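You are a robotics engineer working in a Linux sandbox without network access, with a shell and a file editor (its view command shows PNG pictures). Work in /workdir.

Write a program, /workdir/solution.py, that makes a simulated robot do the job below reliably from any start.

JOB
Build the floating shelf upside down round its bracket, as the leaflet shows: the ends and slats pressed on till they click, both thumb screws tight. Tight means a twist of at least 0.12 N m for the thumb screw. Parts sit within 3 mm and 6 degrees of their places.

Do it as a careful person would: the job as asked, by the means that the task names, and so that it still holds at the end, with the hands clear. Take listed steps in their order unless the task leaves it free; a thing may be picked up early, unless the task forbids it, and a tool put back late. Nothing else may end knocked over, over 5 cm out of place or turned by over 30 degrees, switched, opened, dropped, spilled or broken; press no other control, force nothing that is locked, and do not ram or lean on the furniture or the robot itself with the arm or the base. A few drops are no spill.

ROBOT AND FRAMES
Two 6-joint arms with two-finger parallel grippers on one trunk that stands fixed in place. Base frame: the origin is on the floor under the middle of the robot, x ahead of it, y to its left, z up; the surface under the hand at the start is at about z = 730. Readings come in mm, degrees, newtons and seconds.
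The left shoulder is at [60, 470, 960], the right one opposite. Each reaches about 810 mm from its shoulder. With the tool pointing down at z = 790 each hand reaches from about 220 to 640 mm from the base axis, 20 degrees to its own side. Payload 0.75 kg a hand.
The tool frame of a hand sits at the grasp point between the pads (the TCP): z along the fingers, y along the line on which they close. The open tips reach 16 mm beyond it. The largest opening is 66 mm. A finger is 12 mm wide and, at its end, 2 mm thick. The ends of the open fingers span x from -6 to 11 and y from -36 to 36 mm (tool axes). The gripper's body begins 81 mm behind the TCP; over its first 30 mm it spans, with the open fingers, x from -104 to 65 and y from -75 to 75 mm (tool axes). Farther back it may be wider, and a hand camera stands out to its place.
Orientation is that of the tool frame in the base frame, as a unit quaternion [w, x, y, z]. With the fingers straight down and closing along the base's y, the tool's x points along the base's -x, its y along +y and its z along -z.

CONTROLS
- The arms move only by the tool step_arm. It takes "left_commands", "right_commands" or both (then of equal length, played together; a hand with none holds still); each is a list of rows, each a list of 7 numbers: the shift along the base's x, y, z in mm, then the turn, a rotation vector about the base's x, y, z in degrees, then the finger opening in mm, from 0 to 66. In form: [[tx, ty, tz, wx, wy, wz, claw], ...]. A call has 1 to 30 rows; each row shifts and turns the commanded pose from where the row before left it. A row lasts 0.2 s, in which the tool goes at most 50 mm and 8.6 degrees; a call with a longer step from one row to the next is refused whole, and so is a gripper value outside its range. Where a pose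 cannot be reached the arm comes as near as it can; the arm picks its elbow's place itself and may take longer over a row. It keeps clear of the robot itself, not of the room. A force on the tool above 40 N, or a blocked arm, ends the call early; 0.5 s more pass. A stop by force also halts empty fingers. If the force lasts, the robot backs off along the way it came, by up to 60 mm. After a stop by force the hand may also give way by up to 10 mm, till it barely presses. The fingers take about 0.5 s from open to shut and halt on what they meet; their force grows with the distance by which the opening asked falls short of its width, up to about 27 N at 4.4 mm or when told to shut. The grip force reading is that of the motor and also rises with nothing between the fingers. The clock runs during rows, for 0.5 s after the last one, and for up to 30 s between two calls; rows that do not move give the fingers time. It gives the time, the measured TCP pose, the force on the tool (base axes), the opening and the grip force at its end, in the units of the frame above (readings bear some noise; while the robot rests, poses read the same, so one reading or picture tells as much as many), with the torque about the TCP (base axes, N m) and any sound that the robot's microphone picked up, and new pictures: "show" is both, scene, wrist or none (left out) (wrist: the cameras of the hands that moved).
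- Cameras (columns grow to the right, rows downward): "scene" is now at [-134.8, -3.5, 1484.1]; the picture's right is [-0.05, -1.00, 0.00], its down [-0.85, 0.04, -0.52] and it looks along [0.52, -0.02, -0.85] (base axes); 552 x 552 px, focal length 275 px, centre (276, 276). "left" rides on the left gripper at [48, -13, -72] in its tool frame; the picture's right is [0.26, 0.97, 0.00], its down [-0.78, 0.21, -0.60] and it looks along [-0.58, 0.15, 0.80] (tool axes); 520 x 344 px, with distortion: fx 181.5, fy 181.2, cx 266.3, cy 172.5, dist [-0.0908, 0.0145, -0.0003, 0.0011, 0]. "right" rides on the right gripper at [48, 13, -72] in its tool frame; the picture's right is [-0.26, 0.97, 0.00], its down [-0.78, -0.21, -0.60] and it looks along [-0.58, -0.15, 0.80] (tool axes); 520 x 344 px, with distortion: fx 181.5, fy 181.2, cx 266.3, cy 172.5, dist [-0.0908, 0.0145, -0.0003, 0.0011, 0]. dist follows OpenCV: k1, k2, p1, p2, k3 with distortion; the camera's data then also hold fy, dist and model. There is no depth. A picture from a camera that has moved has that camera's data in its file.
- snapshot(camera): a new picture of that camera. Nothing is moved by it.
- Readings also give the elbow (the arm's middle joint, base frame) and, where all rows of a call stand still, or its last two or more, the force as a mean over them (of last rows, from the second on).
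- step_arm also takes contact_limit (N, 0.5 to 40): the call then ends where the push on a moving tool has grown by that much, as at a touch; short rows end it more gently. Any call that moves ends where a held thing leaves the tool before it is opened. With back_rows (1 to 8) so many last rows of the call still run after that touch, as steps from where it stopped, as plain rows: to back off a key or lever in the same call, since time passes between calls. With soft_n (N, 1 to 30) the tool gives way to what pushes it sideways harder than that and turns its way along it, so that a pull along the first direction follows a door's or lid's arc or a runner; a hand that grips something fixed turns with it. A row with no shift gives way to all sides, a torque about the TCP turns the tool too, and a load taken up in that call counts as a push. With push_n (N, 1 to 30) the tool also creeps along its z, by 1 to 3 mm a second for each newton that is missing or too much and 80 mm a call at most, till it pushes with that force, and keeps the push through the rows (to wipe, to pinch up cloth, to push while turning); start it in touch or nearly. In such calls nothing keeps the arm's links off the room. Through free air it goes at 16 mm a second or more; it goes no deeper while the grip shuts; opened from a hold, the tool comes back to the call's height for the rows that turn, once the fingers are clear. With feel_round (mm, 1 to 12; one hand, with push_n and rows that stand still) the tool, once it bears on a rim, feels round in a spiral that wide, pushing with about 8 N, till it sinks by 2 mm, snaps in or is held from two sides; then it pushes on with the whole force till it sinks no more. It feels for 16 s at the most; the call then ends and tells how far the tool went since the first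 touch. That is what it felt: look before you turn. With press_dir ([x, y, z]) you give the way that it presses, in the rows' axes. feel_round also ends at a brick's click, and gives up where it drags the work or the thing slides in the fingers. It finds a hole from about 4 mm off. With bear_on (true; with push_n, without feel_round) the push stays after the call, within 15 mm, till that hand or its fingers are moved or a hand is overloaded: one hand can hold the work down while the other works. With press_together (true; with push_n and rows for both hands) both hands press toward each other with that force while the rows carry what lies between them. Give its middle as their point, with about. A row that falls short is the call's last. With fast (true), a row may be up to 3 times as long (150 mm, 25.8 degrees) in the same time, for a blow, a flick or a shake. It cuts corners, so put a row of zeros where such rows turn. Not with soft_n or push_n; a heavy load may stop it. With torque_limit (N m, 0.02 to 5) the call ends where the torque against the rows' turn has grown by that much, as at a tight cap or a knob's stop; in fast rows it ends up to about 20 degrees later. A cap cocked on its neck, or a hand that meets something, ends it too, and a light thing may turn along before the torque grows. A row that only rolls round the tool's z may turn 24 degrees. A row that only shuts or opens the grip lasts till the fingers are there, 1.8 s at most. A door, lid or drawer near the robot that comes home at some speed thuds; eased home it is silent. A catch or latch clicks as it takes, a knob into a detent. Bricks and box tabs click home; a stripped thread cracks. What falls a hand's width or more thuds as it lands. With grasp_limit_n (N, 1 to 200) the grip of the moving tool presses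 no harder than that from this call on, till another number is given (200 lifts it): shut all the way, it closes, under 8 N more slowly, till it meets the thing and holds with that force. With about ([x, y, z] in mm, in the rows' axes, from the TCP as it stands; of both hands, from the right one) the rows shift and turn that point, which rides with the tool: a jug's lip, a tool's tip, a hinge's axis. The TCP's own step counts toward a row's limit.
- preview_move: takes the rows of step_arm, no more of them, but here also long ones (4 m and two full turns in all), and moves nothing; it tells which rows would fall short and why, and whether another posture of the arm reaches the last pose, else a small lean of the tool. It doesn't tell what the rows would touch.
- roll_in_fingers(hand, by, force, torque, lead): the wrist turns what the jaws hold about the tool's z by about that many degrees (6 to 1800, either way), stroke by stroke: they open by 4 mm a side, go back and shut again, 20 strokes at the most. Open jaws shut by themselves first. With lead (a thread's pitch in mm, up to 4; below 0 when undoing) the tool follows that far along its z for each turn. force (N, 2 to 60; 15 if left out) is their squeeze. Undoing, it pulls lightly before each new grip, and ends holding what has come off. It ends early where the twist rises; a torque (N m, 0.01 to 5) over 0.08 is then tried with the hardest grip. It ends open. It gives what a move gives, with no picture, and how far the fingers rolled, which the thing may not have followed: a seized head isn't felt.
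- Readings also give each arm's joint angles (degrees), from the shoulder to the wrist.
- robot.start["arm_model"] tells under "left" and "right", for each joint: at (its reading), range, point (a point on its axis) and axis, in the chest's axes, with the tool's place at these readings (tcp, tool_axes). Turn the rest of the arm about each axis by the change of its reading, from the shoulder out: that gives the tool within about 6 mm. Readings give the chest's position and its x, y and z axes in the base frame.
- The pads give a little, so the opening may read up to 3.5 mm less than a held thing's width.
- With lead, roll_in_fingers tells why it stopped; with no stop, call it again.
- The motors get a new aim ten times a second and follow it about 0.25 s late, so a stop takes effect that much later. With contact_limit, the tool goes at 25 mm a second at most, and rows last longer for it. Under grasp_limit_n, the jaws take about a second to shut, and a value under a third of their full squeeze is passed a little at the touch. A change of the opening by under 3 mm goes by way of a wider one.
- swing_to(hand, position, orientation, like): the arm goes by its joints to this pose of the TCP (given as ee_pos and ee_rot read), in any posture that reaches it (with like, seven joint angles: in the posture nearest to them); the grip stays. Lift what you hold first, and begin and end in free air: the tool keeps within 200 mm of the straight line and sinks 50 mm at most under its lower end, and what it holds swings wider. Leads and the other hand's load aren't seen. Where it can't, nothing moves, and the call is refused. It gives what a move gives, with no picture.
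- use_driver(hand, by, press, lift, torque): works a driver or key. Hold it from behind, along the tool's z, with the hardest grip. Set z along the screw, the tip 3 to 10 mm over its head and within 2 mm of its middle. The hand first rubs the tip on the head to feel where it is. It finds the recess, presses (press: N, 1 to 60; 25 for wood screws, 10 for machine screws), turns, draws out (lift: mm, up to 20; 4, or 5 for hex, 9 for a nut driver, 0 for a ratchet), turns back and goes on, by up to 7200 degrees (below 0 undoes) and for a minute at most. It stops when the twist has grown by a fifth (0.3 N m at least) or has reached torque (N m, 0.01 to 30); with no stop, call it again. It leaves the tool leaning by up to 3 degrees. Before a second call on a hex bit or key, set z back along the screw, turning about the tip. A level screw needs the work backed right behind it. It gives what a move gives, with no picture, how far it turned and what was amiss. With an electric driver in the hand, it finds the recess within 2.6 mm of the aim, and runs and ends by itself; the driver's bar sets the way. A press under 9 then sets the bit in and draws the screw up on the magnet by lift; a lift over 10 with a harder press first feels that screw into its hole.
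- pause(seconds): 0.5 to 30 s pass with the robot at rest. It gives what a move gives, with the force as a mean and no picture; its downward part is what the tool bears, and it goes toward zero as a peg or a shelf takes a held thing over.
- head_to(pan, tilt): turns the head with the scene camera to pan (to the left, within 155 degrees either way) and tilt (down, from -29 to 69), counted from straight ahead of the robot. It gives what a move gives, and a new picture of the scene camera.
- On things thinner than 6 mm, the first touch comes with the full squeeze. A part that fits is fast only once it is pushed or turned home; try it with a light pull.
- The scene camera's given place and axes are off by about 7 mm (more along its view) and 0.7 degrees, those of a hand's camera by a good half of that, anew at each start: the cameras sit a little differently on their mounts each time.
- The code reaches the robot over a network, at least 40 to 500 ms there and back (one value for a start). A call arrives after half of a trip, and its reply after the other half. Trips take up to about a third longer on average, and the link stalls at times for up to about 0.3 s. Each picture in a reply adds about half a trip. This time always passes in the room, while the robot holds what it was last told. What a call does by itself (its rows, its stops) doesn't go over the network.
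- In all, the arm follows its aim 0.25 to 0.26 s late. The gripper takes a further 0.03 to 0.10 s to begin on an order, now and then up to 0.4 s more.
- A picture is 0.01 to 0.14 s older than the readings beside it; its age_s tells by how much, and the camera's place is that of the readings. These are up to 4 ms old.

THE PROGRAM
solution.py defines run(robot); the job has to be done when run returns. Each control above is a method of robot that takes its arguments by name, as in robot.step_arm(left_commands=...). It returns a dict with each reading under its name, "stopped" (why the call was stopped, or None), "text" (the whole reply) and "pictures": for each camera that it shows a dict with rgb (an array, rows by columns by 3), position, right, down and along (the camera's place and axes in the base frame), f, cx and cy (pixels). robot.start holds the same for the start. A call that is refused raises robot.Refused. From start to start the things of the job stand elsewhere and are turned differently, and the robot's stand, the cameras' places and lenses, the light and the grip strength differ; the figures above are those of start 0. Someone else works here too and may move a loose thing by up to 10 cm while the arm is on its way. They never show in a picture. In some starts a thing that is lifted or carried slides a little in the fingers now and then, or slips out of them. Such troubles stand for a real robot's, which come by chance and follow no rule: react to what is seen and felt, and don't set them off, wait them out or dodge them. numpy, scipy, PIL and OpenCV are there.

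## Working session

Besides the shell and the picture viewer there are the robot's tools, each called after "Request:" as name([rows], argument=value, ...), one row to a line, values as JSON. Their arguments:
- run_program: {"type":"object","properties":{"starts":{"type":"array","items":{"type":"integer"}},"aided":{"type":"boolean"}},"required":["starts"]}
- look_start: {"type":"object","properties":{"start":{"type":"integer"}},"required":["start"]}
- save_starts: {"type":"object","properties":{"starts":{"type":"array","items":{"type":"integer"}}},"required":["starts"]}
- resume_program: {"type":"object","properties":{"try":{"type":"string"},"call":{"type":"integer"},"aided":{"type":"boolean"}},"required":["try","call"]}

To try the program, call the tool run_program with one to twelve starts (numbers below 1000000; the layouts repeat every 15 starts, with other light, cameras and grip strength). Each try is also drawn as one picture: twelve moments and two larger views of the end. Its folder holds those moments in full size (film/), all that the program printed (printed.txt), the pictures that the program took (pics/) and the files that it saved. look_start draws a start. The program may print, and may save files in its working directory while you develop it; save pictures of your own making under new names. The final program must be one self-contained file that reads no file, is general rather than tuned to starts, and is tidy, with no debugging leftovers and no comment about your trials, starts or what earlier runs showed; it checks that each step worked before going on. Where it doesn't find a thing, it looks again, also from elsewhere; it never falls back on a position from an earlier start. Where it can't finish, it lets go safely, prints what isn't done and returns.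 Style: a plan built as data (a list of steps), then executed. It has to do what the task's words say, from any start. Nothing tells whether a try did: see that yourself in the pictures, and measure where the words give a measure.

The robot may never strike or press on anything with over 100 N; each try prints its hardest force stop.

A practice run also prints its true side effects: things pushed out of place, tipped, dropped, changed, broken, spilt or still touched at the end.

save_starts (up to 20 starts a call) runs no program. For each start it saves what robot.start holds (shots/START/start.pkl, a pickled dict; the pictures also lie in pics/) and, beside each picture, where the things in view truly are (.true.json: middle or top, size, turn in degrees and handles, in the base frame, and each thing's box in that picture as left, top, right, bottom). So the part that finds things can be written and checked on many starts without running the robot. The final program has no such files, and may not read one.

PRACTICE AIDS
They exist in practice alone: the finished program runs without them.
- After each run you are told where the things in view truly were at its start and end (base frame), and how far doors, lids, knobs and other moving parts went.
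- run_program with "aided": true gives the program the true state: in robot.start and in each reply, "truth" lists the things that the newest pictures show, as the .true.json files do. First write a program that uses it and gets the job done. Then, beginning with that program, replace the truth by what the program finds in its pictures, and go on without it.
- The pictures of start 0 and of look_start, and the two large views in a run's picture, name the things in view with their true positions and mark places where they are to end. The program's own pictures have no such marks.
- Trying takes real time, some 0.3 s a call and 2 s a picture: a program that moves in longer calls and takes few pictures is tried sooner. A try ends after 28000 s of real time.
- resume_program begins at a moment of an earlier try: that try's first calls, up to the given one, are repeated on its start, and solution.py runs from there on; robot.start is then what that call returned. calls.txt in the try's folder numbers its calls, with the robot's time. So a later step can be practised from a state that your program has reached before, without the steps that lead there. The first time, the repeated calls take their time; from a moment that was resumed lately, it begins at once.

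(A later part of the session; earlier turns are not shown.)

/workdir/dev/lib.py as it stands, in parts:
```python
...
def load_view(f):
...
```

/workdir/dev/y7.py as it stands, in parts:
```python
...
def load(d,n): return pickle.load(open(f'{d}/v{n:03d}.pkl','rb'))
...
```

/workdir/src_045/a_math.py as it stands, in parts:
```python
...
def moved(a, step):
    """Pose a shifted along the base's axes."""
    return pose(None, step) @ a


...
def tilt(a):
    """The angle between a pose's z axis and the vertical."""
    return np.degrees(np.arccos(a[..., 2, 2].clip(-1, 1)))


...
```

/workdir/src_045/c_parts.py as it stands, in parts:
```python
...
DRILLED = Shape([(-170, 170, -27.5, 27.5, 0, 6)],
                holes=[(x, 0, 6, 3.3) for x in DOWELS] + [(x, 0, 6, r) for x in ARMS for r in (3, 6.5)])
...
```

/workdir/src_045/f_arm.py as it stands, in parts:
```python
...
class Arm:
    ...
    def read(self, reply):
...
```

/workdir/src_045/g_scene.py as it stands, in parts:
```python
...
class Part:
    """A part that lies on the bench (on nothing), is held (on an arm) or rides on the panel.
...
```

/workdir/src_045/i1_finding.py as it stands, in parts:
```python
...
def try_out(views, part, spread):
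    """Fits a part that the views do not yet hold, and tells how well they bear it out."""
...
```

```bash
cd /workdir; cat src/d_*; cat dev/sum.py dev/w.sh dev/step.sh
```

```text
# ---------------------------------------------------------------- fitting edge models to pictures

MARK_SPACING = 4.0
EDGE_WORTH = 24.0


class Body:
    """A shape at the end of a chain of links."""

    def __init__(self, shape, chain, grow=-0.1):
        self.shape, self.chain, self.grow = shape, tuple(chain), grow

    @property
    def pose(self):
        return end_of(self.chain)


class View:
    """A picture, the chain of links that places its camera, and the bodies that it may show."""

    def __init__(self, picture, chain, bodies, fingers=()):
        self.rgb, self.chain, self.fingers = picture["rgb"], tuple(chain), list(fingers)
        self.bodies = [*bodies, *fingers]
        self.focal = np.array([picture["f"], picture.get("fy", picture["f"])])
        self.centre = np.array([picture["cx"], picture["cy"]]) - 0.5
        self.dist = np.array(picture.get("dist", np.zeros(5)), float)
        self.size = np.array(self.rgb.shape[1::-1])
        self._slopes = None

    @property
    def pose(self):
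        return end_of(self.chain)

    @property
    def slopes(self):
        """Colour gradients along x and y, and the brightness against which they count."""
        if self._slopes is None:
            image = cv2.GaussianBlur(self.rgb.astype(np.float32), (0, 0), 0.6)
            scale = 1 / (cv2.GaussianBlur(image.mean(2), (0, 0), 3) + 40)
            self._slopes = (cv2.Scharr(image, -1, 1, 0) / 32, cv2.Scharr(image, -1, 0, 1) / 32, scale)
        return self._slopes

    def project(self, local):
        """The pixels of points given in the camera's frame."""
        depth = np.maximum(local[..., 2], 1.0)
        x, y = local[..., 0] / depth, local[..., 1] / depth
        k1, k2, p1, p2, k3 = self.dist
        r2 = np.minimum(x * x + y * y, 6)
        gain = 1 + r2 * (k1 + r2 * (k2 + r2 * k3))
        return np.stack([x * gain + 2 * p1 * x * y + p2 * (r2 + 2 * x * x),
                         y * gain + p1 * (r2 + 2 * y * y) + 2 * p2 * x * y], -1) * self.focal + self.centre

    def pixels(self, points):
        return self.project(carry(inverse(self.pose), points))

    def rays(self, pixels):
        """The directions, in the base frame, in which these pixels look."""
        matrix = np.array([[self.focal[0], 0, self.centre[0]], [0, self.focal[1], self.centre[1]], [0, 0, 1]])
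        flat = cv2.undistortPoints(np.array(pixels, float).reshape(-1, 1, 2), matrix, self.dist)[:, 0]
        return unit(np.c_[flat, np.ones(len(flat))]) @ self.pose[:3, :3].T

    def sees(self, points, own=None, border=3):
        """Whether each point is in the picture with no body in front of it."""
        camera = self.pose
        local = carry(inverse(camera), points)
        pixels = self.project(local)
        seen = (local[:, 2] > 12) & (pixels > border).all(1) & (pixels < self.size - 1 - border).all(1)
        for body in self.bodies:
            if seen.any():
                back = inverse(body.pose)
                grow = -0.1 if body is own else body.grow
                seen[seen] = ~body.shape.hides(carry(back, camera[:3, 3]), carry(back, points[seen]), grow)
        return seen

    def profiles(self, pixels, normals, reach):
        """How strongly an edge runs across each normal, at each pixel's distance along it."""
        along_x, along_y, scale = self.slopes
        offsets = np.arange(-reach, reach + 1, dtype=np.float32)
        line = (pixels[:, None] + normals[:, None] * offsets[:, None]).astype(np.float32)
        tangent = (normals[:, None, ::-1] * (-1, 1)).astype(np.float32)
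        grids = [line + tangent * side for side in (-1.5, 0, 1.5)]
        gx = sum(cv2.remap(along_x, grid, None, cv2.INTER_LINEAR) for grid in grids) / 3
        gy = sum(cv2.remap(along_y, grid, None, cv2.INTER_LINEAR) for grid in grids) / 3
        nx, ny = normals[:, None, :1], normals[:, None, 1:]
        across, along = norm(gx * nx + gy * ny), norm(gy * nx - gx * ny)
        return np.maximum(across - 0.7 * along, 0), cv2.remap(scale, line, None, cv2.INTER_LINEAR)


class Marks:
    """The points on a body's edges that a view should show, and the edges found near them."""

    def __init__(self, view, body, reach, spacing=MARK_SPACING):
        self.view, self.body = view, body
        place, camera = body.pose, view.pose
        points, steps, owners = body.shape.marks(carry(inverse(place), camera[:3, 3]))
        relative = inverse(camera) @ place
        ends = [view.project(carry(relative, points + steps * side)) for side in (-0.5, 0.5)]
        run = ends[1] - ends[0]
        keep = np.diff(np.floor(np.cumsum(np.minimum(norm(run), spacing)) / spacing + 1e-6), prepend=0) > 0
        keep[keep] = view.sees(carry(place, points[keep]), body)
        self.points, self.count, self.reach = points[keep], int(keep.sum()), reach
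        if not self.count:
            return
        # The marks of one edge err together, so a long edge counts for little more than a short one.
        self.weights = 1 / (1 + np.bincount(owners[keep])[owners[keep]] * spacing / EDGE_WORTH)
        self.pixels = view.project(carry(relative, self.points))
        self.normals = unit(run[keep][:, ::-1] * (-1, 1))
        power, scale = view.profiles(self.pixels, self.normals, reach + 1)
        before, middle, after = power[:, :-2], power[:, 1:-1], power[:, 2:]
        peak = (middle > before) & (middle >= after)
        self.offsets = np.arange(-reach, reach + 1) + peak * (after - before) / (
            2 * np.maximum(2 * middle - before - after, 1e-6))
        contrast = (middle * scale[:, 1:-1]) ** 2
        self.strength = peak * contrast / (contrast + 0.045 ** 2)

    def linearise(self, columns):
        """Each mark's shift along its normal so far, and its rate for each free link."""
        camera = self.view.pose
        world = carry(self.body.pose, self.points)
        local = carry(inverse(camera), world)
        here = self.view.project(local)
        slope = np.stack([((self.view.project(local + 0.01 * axis) - here) * self.normals).sum(1)
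                          for axis in (X, Y, Z)], 1) * 100 @ camera[:3, :3].T
        rates = np.zeros((self.count, 6 * len(columns)))
        for chain, sign in ((self.body.chain, 1), (self.view.chain, -1)):
            frame = np.eye(4)
            for link in chain:
                frame = frame @ link.value
                if link in columns:
                    pull = slope @ frame[:3, :3]
                    lever = np.radians(np.cross(carry(inverse(frame), world), pull))
                    rates[:, 6 * columns[link]:6 * columns[link] + 6] += sign * np.c_[pull, lever]
        return ((here - self.pixels) * self.normals).sum(1), rates

    def match(self, position, blur):
        """The miss to the likeliest edge for each mark, and the trust in it."""
        misses = self.offsets - position[:, None]
        weights = self.strength * np.exp(-0.5 * (misses / blur) ** 2)
        rows, best = np.arange(self.count), weights.argmax(1)
        return misses[rows, best], weights[rows, best] / (weights.sum(1) + 0.3)


def gather(views, bodies, reach, spacing=MARK_SPACING):
    found = [Marks(view, body, reach, spacing) for view in views for body in view.bodies
             if bodies is None or body in bodies]
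    return [marks for marks in found if marks.count]


def agreement(views, *bodies):
    """The share of some bodies' visible edge marks that lie on edges, and their number."""
    found = gather(views, bodies, 2)
    hits = sum((marks.strength * np.exp(-0.5 * (marks.offsets / 1.2) ** 4)).max(1) @ marks.weights for marks in found)
    return hits / (sum(marks.weights.sum() for marks in found) + 1e-9), sum(marks.count for marks in found)


def as_matrix(spread):
    """A spread is six standard deviations, or a matrix whose columns are the likely steps."""
    spread = np.array(spread, float)
    return spread if spread.ndim == 2 else np.diag(spread)[:, spread > 0]


def seen_from(frame, spread):
    """A spread that is given in the axes of a frame, in those of the frame's parent."""
    axes = frame[:3, :3]
    lever = np.radians(np.cross(frame[:3, 3], axes.T).T)
    return np.block([[axes, lever], [np.zeros((3, 3)), axes]]) @ as_matrix(spread)


class Fit:
    """Moves the links of spreads (link: its spread) to where the bodies' edges fit the views."""

    def __init__(self, views, bodies, spreads):
        self.views, self.bodies = views, bodies
        self.columns = {link: k for k, link in enumerate(spreads)}
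        self.priors = {link: link.value for link in spreads}
        self.scale = block_diag(*map(as_matrix, spreads.values()))
        self.guess = np.zeros(self.scale.shape[1])
        self.covariance = np.eye(len(self.guess))

    def adopt(self, guess):
        self.guess = guess
        for link, step in zip(self.columns, (self.scale @ guess).reshape(-1, 6)):
            link.value = self.priors[link] @ twist(step)

    def undo(self):
        self.adopt(np.zeros(len(self.guess)))

    def doubt(self, link):
        """The covariance that is left for a link."""
        scale = self.scale[6 * self.columns[link]:][:6]
        return scale @ self.covariance @ scale.T

    def seek(self, links=None, bodies=None, rounds=7, tries=1200):
        """A random search that narrows down from round to round, for some links by some bodies."""
        bodies = bodies or self.bodies
        found = gather(self.views, bodies, 1, 6)
        if not found:
            return self
        chosen = np.repeat([link in (links or self.columns) for link in self.columns], 6)
        chosen = np.eye(len(self.guess))[:, self.scale[chosen].any(0)]
        rates = np.concatenate([marks.linearise(self.columns)[1] for marks in found]) @ self.scale @ chosen
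        reach = int(np.clip(3 * np.percentile(norm(rates), 80), 4, 45))
        peaks = np.zeros((len(rates), 4 * reach + 5), np.float32)
        row = 0
        for marks in gather(self.views, bodies, reach, 6):
            cells = np.round(2 * (marks.offsets + reach + 1)).astype(int)
            np.add.at(peaks, (row + np.arange(marks.count)[:, None], cells), marks.strength)
            row += marks.count
        keep = np.unique(np.linspace(0, len(rates) - 1, 500).astype(int))
        rates, peaks = rates[keep].astype(np.float32), peaks[keep]
        weights = np.concatenate([marks.weights for marks in found]).astype(np.float32)
        total, weights = weights.sum(), weights[keep] / weights[keep].sum()
        starts, free = np.arange(len(peaks)) * peaks.shape[1], chosen.shape[1]
        random = np.random.default_rng(0)
        guesses = np.r_[np.zeros((1, free)), random.normal(size=(3 * tries, free)) * 1.2]
        for blur in np.geomspace(max(reach / 9, 1.2), 0.9, rounds):
            kernel = cv2.getGaussianKernel(2 * int(6 * blur) + 1, 2 * blur).astype(np.float32)
            field = cv2.filter2D(peaks, -1, kernel.T / kernel.max(), borderType=cv2.BORDER_CONSTANT)
            field = field / (1 + 0.5 * field)
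            field -= 0.6 * cv2.blur(field, (int(16 * blur) | 1, 1))
            cells = (2 * (guesses.astype(np.float32) @ rates.T + reach + 1) + 0.5).astype(int)
            scores = field.ravel()[cells.clip(0, peaks.shape[1] - 1) + starts] @ weights
            elite = guesses[np.argsort(((guesses + self.guess @ chosen) ** 2).sum(1) / (3 * total) - scores)[:tries // 20]]
            spread = np.linalg.inv(rates.T * weights @ rates / (0.6 * blur) ** 2 + 4 * np.eye(free))
            steps = random.normal(size=(tries, free)) @ np.linalg.cholesky(spread).T
            guesses = np.r_[elite, elite[(random.random(tries) ** 2 * len(elite)).astype(int)] + steps]
        self.adopt(self.guess + chosen @ elite[0])
        return self

    def refine(self, blurs=(1.3, 0.8)):
        """Least squares on the edges nearest the marks."""
        for blur in blurs:
            found = gather(self.views, self.bodies, int(2.5 * blur + 1.5))
            for _ in range(3):
                normal, pull = np.eye(len(self.guess)), -self.guess
                for marks in found:
                    position, rates = marks.linearise(self.columns)
                    rates = rates @ self.scale
                    miss, trust = marks.match(position, blur)
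                    trust = 2 * trust * marks.weights / max(blur, 0.8) ** 2
                    normal += rates.T @ (rates * trust[:, None])
                    pull += rates.T @ (miss * trust)
                self.adopt(self.guess + np.linalg.solve(normal, pull))
        self.covariance = np.linalg.inv(normal)
        return self
import sys,glob,re
# sum.py RUN [starts] : compact story of each try
for d in sorted(glob.glob(f'/workdir/runs/{int(sys.argv[1]):03d}_start*'),key=lambda d:int(d.split('start')[-1])):
    s=int(d.split('start')[-1])
    if len(sys.argv)>2 and str(s) not in sys.argv[2:]: continue
    L=open(d+'/dev.txt').read().split('\n'); out=[]; n=0
    for l in L:
        m=re.match(r'\[(\d+) c(\d+)\] +(\S+) ?(.*)',l)
        if not m:
            if 'Error' in l: out.append('!!'+l[:150])
            continue
        t,c,k,r=m.groups()
        if k=='look': n=int(r.split()[0])
        if k=='STEP':
            w=r.split(); out.append({'find':'F','slide':'P' if 'panel' in r else 'B','set':'r' if 'rib in' in r else 'S','press':'e' if ' end ' in r else 's','put':'t','tighten':'T','stand':'Z','make':'C'}[w[0]]+t)
        if k in('TROUBLE','TROUBLE2','CRASH','ABSENT'): out.append('\n    <<%s t%s v%d %s>>'%(k,t,n,r[-110:].strip()))
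        if k=='END': out.append('END%s %s'%(t,r))
    print(s,'L%d'%(s%15),*out)
    print('    =>',open(d+'/printed.txt').read().strip().split('\n')[-1][:150] if glob.glob(d+'/printed.txt') else 'running')
#!/bin/bash
# w.sh RUN START t0 t1 [width]
awk -F'[][ ]' -v a=$3 -v b=$4 '/^\[/{on=($2>=a && $2<=b)} on' /workdir/runs/$(printf %03d $1)_start$2/dev.txt | sed 's/np.float64//g; s/-0\. /0 /g; s/\. / /g; s/\.\]/]/g; s/ c[0-9]*\]/]/; s/\(0\.[0-9][0-9]\)[0-9]*/\1/g' | cut -c1-${5:-200}
#!/bin/bash
# step.sh RUN START 'pattern' [width] : log of steps whose name matches
awk -v p="$3" '/ STEP /{on=($0 ~ p)} on' /workdir/runs/$(printf %03d $1)_start$2/dev.txt | grep -v 'stops so far: [0-9]*, the hardest at [0-9]* N$' | sed 's/np.float64//g; s/-0\. /0 /g; s/\. / /g; s/\.\]/]/g; s/ c[0-9]*\]/]/; s/\(0\.[0-9][0-9]\)[0-9]*/\1/g' | cut -c1-${4:-200}
```

```bash
cd /workdir; cat dev/st.py; cat dev/lib.py; python dev/sum.py 45 70; dev/step.sh 45 70 'find the parts' 220 | tail -30
```

```text
__name__='x'
exec(open('/workdir/dev/dry.py').read())
def state(run,s,n):
    "the bench as the program knew it after look n"
    d=f'/workdir/runs/{run:03d}_start{s}'; b=fake(s%15); seen=set()
    D=pickle.load(open(f'{d}/v{n:03d}.pkl','rb'))
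    for k in range(n,0,-1):
        e=pickle.load(open(f'{d}/v{k:03d}.pkl','rb'))
        if e['hand'] not in seen: seen.add(e['hand']); a=getattr(b,e['hand']); a.errors=e['errors']; a.mount.value=e['mount']
        if len(seen)==2: break
    for p in b.kit: p.found=False
    b.board.put(D['board']); b.block.put(D.get('block',D['board']@BLOCK_PLACE))
    for nm,P,on in D['parts']:
        p=b.missing(nm)[0]; p.put(P,b.panel if on=='panel' else None)
        if on=='panel':
            st=[t for t in PLAN if t.name==nm and norm((t.seat-p.link.value)[:2,3])<8]
            if st: p.seat=st[0].seat; p.fast=True
    b.target=b.panel.pose
    return b
def why(b,p,top=14):
    s=Stop(b,p,p.pose); G=GRASPS[p.shape]; rows=[]
    print(p.name,'board',carry(inverse(b.board.pose),p.middle).round(),'trunk',carry(inverse(b.trunk),p.middle).round(),round(heading(p.pose)),round(tilt(p.pose)),'down:',(tilt(s.tools)>127).sum(),'reach',np.isfinite(s.costs).sum(1))
    for k in np.nonzero(np.isfinite(s.costs).any(0))[0]:
        t=s.tools[k]; o,r=opening_for(b,t,G[k].width,p,p); pts=carry(t,hand_points(o))
        cl={q.name:q.shape.clearance(carry(inverse(q.pose),pts)).min() for q in b.bodies if q is not p}; cl['table']=pts[:,2].min()-TABLE_Z
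        w=min(cl,key=cl.get); rows.append((min(r,off_trunk(b,t)),k,(G[k].pose@PINCH)[:3,3].round(),t[:3,2].round(2),t[:3,0].round(1),s.costs[:,k].round(1),round(r,1),w,round(off_trunk(b,t),1)))
    for r in sorted(rows,key=lambda r:-r[0])[:top]: print(' ',*r[1:])
import glob,pickle,sys,time,os
for _f in sorted(glob.glob('/workdir/src/*.py')): exec(compile(open(_f).read(),_f,'exec'))
np.set_printoptions(precision=2,suppress=True,linewidth=190)
def camT(pic):
    u,_,v=np.linalg.svd(np.stack([pic['right'],pic['down'],pic['along']],1)); return pose(u@v,pic['position'])
def readT(st,h):
    q=st[h+'_ee_rot']; return pose(Rotation.from_quat([*q[1:],q[0]]).as_matrix(),st[h+'_ee_pos'])
def draw(view,bodies=None,s=1.2,rot=True,text='',gamma=1):
    im=cv2.resize(np.ascontiguousarray(view.rgb[...,::-1]),None,fx=s,fy=s,interpolation=cv2.INTER_CUBIC)
    if gamma!=1: im=(255*(im/255.)**gamma).astype(np.uint8)
    for m in gather([view],bodies,2,3 if s>1.5 else 4):
        hit=(m.strength*np.exp(-.5*(m.offsets/.9)**4)).max(1)
        for p,h in zip(m.pixels,hit): cv2.circle(im,tuple(np.int32(((p+.5)*s-.5)*16)),12,(0,255,0) if h>.3 else (255,0,255),-1,cv2.LINE_AA,4)
    if rot and view.rgb.shape[0]!=view.rgb.shape[1]: im=np.ascontiguousarray(im[::-1,::-1])
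    cv2.putText(im,str(text),(4,14),0,.5,(0,255,255),1)
    return im
def sheet(ims,cols,name='/workdir/pics/a.png'):
    h=max(i.shape[0] for i in ims); w=max(i.shape[1] for i in ims)
    W=np.zeros((h*((len(ims)+cols-1)//cols),w*cols,3),np.uint8)
    for k,i in enumerate(ims): W[k//cols*h:k//cols*h+i.shape[0],k%cols*w:k%cols*w+i.shape[1]]=i
    cv2.imwrite(name,W)
def survey(s): return [e for e in pickle.load(open(glob.glob(f'/workdir/runs/00[67]_start{s}/log.pkl')[0],'rb')) if 'pic' in e]
def truths(L):
    th={}
    for e in L:
        for x in e['truth'] or []: th[(x['name'],tuple(x['centre']))]=x
    return list(th.values())
def true_bodies(th):
    B=[]
    for x in th:
        c=x['centre']; n=x['name']; z=x['foot_top_z'][0]; k=None
        if x['tilt']: continue
        if 'rib' in n: k='RIB',shift(c[0],c[1],z)@turn(Z,x['yaw']+90)
        if 'spar' in n: k='SPAR',shift(c[0],c[1],z)@turn(Z,x['yaw'])
        if 'end piece' in n: k='END',shift(c[0],c[1],z)@turn(Z,x['yaw']+90)
        if 'slat' in n: k=('DRILLED' if 'drill' in n and 'DRILLED' in globals() else 'SLAT'),shift(c[0],c[1],z)@turn(Z,x['yaw'])
        if 'panel' in n: k='PANEL',shift(c[0],c[1],z)@turn(Z,x['yaw']+90)
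        if 'board' in n: k='BOARD',shift(c[0],c[1],739)@turn(Z,x['yaw']+90)
        if 'bracket' in n and 'BRACKET' in globals(): k='BRACKET',shift(c[0],c[1],z)@turn(Z,x['yaw']+90)
        if 'screw' in n and 'SCREW' in globals(): k='SCREW',shift(c[0],c[1],z)
        if k: b=Body(globals()[k[0]],[Link(k[1])]); b.name=k[0]; B.append(b)
    return B
MOUNTS=pickle.load(open('/workdir/dev/mounts.pkl','rb'))
def hand_view(e,s,B,mount=None):
    h=e['cam']; t=Link(readT(e['state'],h)); w=e['state'][h+'_gripper_width']
    v=View(e['pic'],[t,mount or Link(MOUNTS[s,h])],B+[Body(FINGER,[t,Link(finger_pose(sd,w))],1.0) for sd in (-1,1)]); v.tool=t; v.read=t.value; v.h=h; v.q=np.delete(e['state'][h+'_joint angles'],2); return v
def ortho(v,T,ur,vr,s=4,grid=10,gamma=1,text=''):
    U,W=np.meshgrid(np.arange(ur[0],ur[1],1/s),np.arange(vr[1],vr[0],-1/s)); P=carry(inverse(v.pose)@T,np.stack([U,W,0*U],-1))
    uv=v.project(P).astype(np.float32); uv[P[...,2]<10]=-9
    im=cv2.remap(np.ascontiguousarray(v.rgb[...,::-1]),uv,None,cv2.INTER_CUBIC); im=(255*(im/255.)**gamma).astype(np.uint8)
    for u in range(int(np.ceil(ur[0]/grid))*grid,int(ur[1]),grid):
        x=int(round((u-ur[0])*s)); im[::3,x]=(255,0,0) ; 
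        if u%(2*grid)==0: cv2.putText(im,str(u),(x+1,im.shape[0]-3),0,.35,(0,0,255))
    for w in range(int(np.ceil(vr[0]/grid))*grid+0,int(vr[1]),grid):
        y=min(int(round((vr[1]-w)*s)),im.shape[0]-1); im[y,::3]=(255,0,0)
        if w%(2*grid)==0: cv2.putText(im,str(w),(1,y-1),0,.35,(0,0,255))
    cv2.putText(im,str(text),(30,12),0,.45,(0,255,255))
    return im
def plot(series,w=400,h=260,title='',xr=None,yr=None,lines=True):
    im=np.full((h,w,3),255,np.uint8); X_=np.concatenate([s[0] for s in series]); Y_=np.concatenate([s[1] for s in series])
    x0,x1=xr or (X_.min(),X_.max()+1e-9); y0,y1=yr or (Y_.min(),Y_.max()+1e-9)
    f=lambda x,y:(int(40+(x-x0)/(x1-x0)*(w-50)),int(h-20-(y-y0)/(y1-y0)*(h-40)))
    for v in np.linspace(y0,y1,5): cv2.line(im,f(x0,v),f(x1,v),(220,220,220)); cv2.putText(im,'%.2f'%v,(0,f(x0,v)[1]+3),0,.35,(0,0,0))
    for v in np.linspace(x0,x1,5): cv2.putText(im,'%.1f'%v,(f(v,y0)[0]-15,h-5),0,.35,(0,0,0))
    for k,s in enumerate(series):
        c=[(255,0,0),(0,0,255),(0,160,0),(200,0,200),(0,160,200),(100,100,100),(200,160,0),(0,0,0)][k%8]; P=[f(x,y) for x,y in zip(*s)]
        for a,b in zip(P,P[1:]):
            if lines: cv2.line(im,a,b,c,1,cv2.LINE_AA)
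        for a in P: cv2.circle(im,a,2,c,-1)
    cv2.putText(im,title,(45,12),0,.45,(0,0,0)); return im
SHAPES=dict(block=BLOCK,rib=RIB,spar=SPAR,end=END,drilled=DRILLED,slat=SLAT,plain=SLAT,panel=PANEL,bracket=BRACKET,screw=SCREW,thumb=SCREW)
def say(*a): V and print('   ',*[np.round(x,2) if not isinstance(x,str) else x for x in a])
V='-v' in sys.argv
NOTE=say
def load_view(f):
    d=pickle.load(open(f,'rb')); tool=Link(d['tool']); parts=[]
    class A: link=tool
    for n,P,on in d['parts']:
        p=Part(n,SHAPES[n.split()[0]],P); parts.append(p)
        if on=='arm': p.put(P,A)
    fingers=[Body(FINGER,[tool,Link(finger_pose(s,d['width']))],1.0) for s in (-1,1)]
    v=View(dict(rgb=d['rgb'],f=d['focal'][0],fy=d['focal'][1],cx=d['centre'][0]+.5,cy=d['centre'][1]+.5,dist=d['dist']),[tool,Link(d['mount'])],[Part('board',STOCKED if d.get('stocked') else BOARD,d['board']),Part('block',BLOCK,d.get('block',d['board']@BLOCK_PLACE))]+parts,fingers)
    v.tool=tool; v.parts=parts; v.held=next((p for p in parts if p.on),None); v.fingers=fingers; v.d=d
    return v
def zoom(v,box,s=4,bodies=None,text=''):
    im=draw(v,bodies,s=s,rot=False)[box[1]*s:box[3]*s,box[0]*s:box[2]*s]; im=np.ascontiguousarray(im[::-1,::-1]); cv2.putText(im,str(text),(4,14),0,.5,(0,255,255),1); return im

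def bare_bench(board,panel):
    b=Bench.__new__(Bench); b.random=np.random.default_rng(0); b.kit=[Part(n,s) for n,s,c in KIT for _ in range(c)]; b.board=Part('board',BOARD); b.panel=b.kit[0]; b.board.put(board); b.block=Part('block',BLOCK); b.block.put(board@BLOCK_PLACE); b.panel.put(panel); b.searches=0; return b
70 L10 F0 F51 P173 r259 r388 r452 S509 S579 S698 B757 S857 s916 S942 
    <<TROUBLE t974 v143 pped: stopped in row 8 (right hand): the held thing left the tool; the commanded pose is now the measured one>> C984 F1000 S1017 
    <<TROUBLE t1051 v153 l passed its limit at 40 N (the readings are from after the stop); the commanded pose is now the measured one>> C1066 S1080 s1156 t1279 T1404 t1575 T1637 END1795 cpu 181.03
    => The shelf is built, and both thumb screws are tight.
[87]  look 17 l 0.1s [-0.7 0 0.7 0 -0.1 0] P0.81/293 B0.44/355 
[90]  look 18 l 0.1s [-0.1 0.7 0 -0.1 -0.1 0] P0.79/368 B0.50/72 
[94]  look 19 l 0.1s [-0.1 0.2 0.4 0 0 -0] P0.88/167 B0.80/79 
[94] block [-0.16 -4.16 0 0 0 -0.29] ((0.71), 414)
[94] found drilled slat 0.95 [485.84 -253.97 754] 0.00
[94] found plain slat 0.81 [485.11 -344.06 754] 0.00
[94] found bracket 0.81 [452.84 -9.06 750.51] 4.90
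[94] found spar 0.75 [489.02 209.96 755] 0.00
[94] found end 0.80 [504.15 247.93 757.25] 0.00
[94] found end 0.80 [530.16 339.68 757.25] 0.00
[94] found rib 0.75 [392.73 361.45 757.5] 0.00
[94] found rib 0.73 [362.85 180.54 757.5] 0.00
[94] found rib 0.70 [384.04 265.66 757.5] 0.00
[111]  look 20 l 0.1s [-0.2 -0.4 -0.3 0.1 0.1 -0] P0.76/186 B0.53/103 
[116]  look 21 l 0.1s [-0.3 -0.4 0 -0.1 -0.1 -0.1] P0.78/83 B0.54/215 
[120]  look 22 l 0.2s [0.2 0.1 -0.5 0.1 -0.1 -0] P0.78/56 B0.91/82 
[120] screw [342.24 142.1 766] [(0.79, 0, None), (0.74, 5, None), (0.75, 5, None), (0.74, 5, None), (0.76, 5, None)]
[130]  look 23 r 0.1s [-0.1 0.7 -0.1 -0.1 0 0.1] P0.00/0 B0.51/75 
[135]  look 24 r 0.1s [-0.1 0.8 0 -0.2 0.4 0.3] P0.78/130 B0.59/224 
[143]  look 25 r 0.1s [0 -0.2 0.2 0 -0.1 -0] P0.70/87 B0.51/230 
[143] screw [682.24 -462.9 814] [(0.2, 0, None), (0.21, 98, None), (0.19, 70, None), (0.19, 119, None), (0.19, 123, None)]
[155]  look 26 l 0.1s [-0.5 0.1 0.3 -0.1 -0.1 -0] P0.74/40 B0.78/99 
[161]  look 27 l 0.1s [-1 -1 0.8 0 -0.2 -0] P0.81/166 B0.64/220 
[173]  look 28 l 0.1s [0.1 -0.4 0.5 0.1 0 0] P0.95/1 B0.73/148 
[173] screw [709.74 364.6 736] [(0.39, 0, None), (0.66, 175, None), (0.27, 92, None), (0.21, 128, None), (0.26, 93, None)]
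[1000] STEP find the parts
[1005]  look 147 r 0.1s [0.3 -0.2 -0.4 -0.1 -0.1 0] P0.76/119 B0.37/308 
[1012]  look 148 r 0.1s [-0.3 0.2 0.5 -0.1 0 -0] P0.67/170 B0.52/512 
[1017]  look 149 r 0.1s [-0.1 -0.5 -0.2 0 0.1 0] P0.57/100 B0.37/254 
[1017] found drilled slat 0.85 [410.8 -52.08 754] 0.00
```

```bash
cd /workdir; export OMP_NUM_THREADS=1 OPENBLAS_NUM_THREADS=1; cat > /tmp/a.py <<'E'
exec(open('/workdir/dev/st.py').read())
d='/workdir/runs/045_start70'
vs=[load_view(f'{d}/v{n:03d}.pkl') for n in (147,148,149)]
D=pickle.load(open(f'{d}/v150.pkl','rb'))
P=[p for n,p,on in D['parts'] if n=='drilled slat'][0]
print([ (x['name'],x['centre'],x['tilt']) for x in D['truth'] if 'slat' in x['name'] or 'board' in x['name']])
for dz in (0,-2,-3.5,-6):
    p=Part('drilled slat',DRILLED,moved(P,dz*Z))
    a=try_out(vs,p,(2,2)); m=p.middle; f=try_out(vs,p,(1,1,2.5,3))
    print(dz,round(a,2),m,round(f,2),p.middle,tilt(p.pose).round(1))
E
python /tmp/a.py
```

```text
[('plain slat', [516.0, -30.0, 784.0], 0), ('drilled slat', [398.0, -46.0, 750.0], 1), ('floating shelf parts board', [475.0, 0.0, 746.0], 0)]
0 0.62 [410.79 -52.09 754.  ] 0.78 [409.55 -50.92 749.88] 0.4
-2 0.7 [409.99 -51.36 752.  ] 0.77 [409.56 -50.83 749.9 ] 0.4
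-3.5 0.77 [409.52 -50.95 750.5 ] 0.77 [409.56 -50.8  749.76] 0.3
-6 0.76 [409.16 -50.54 748.  ] 0.78 [409.52 -50.76 749.58] 0.1
```

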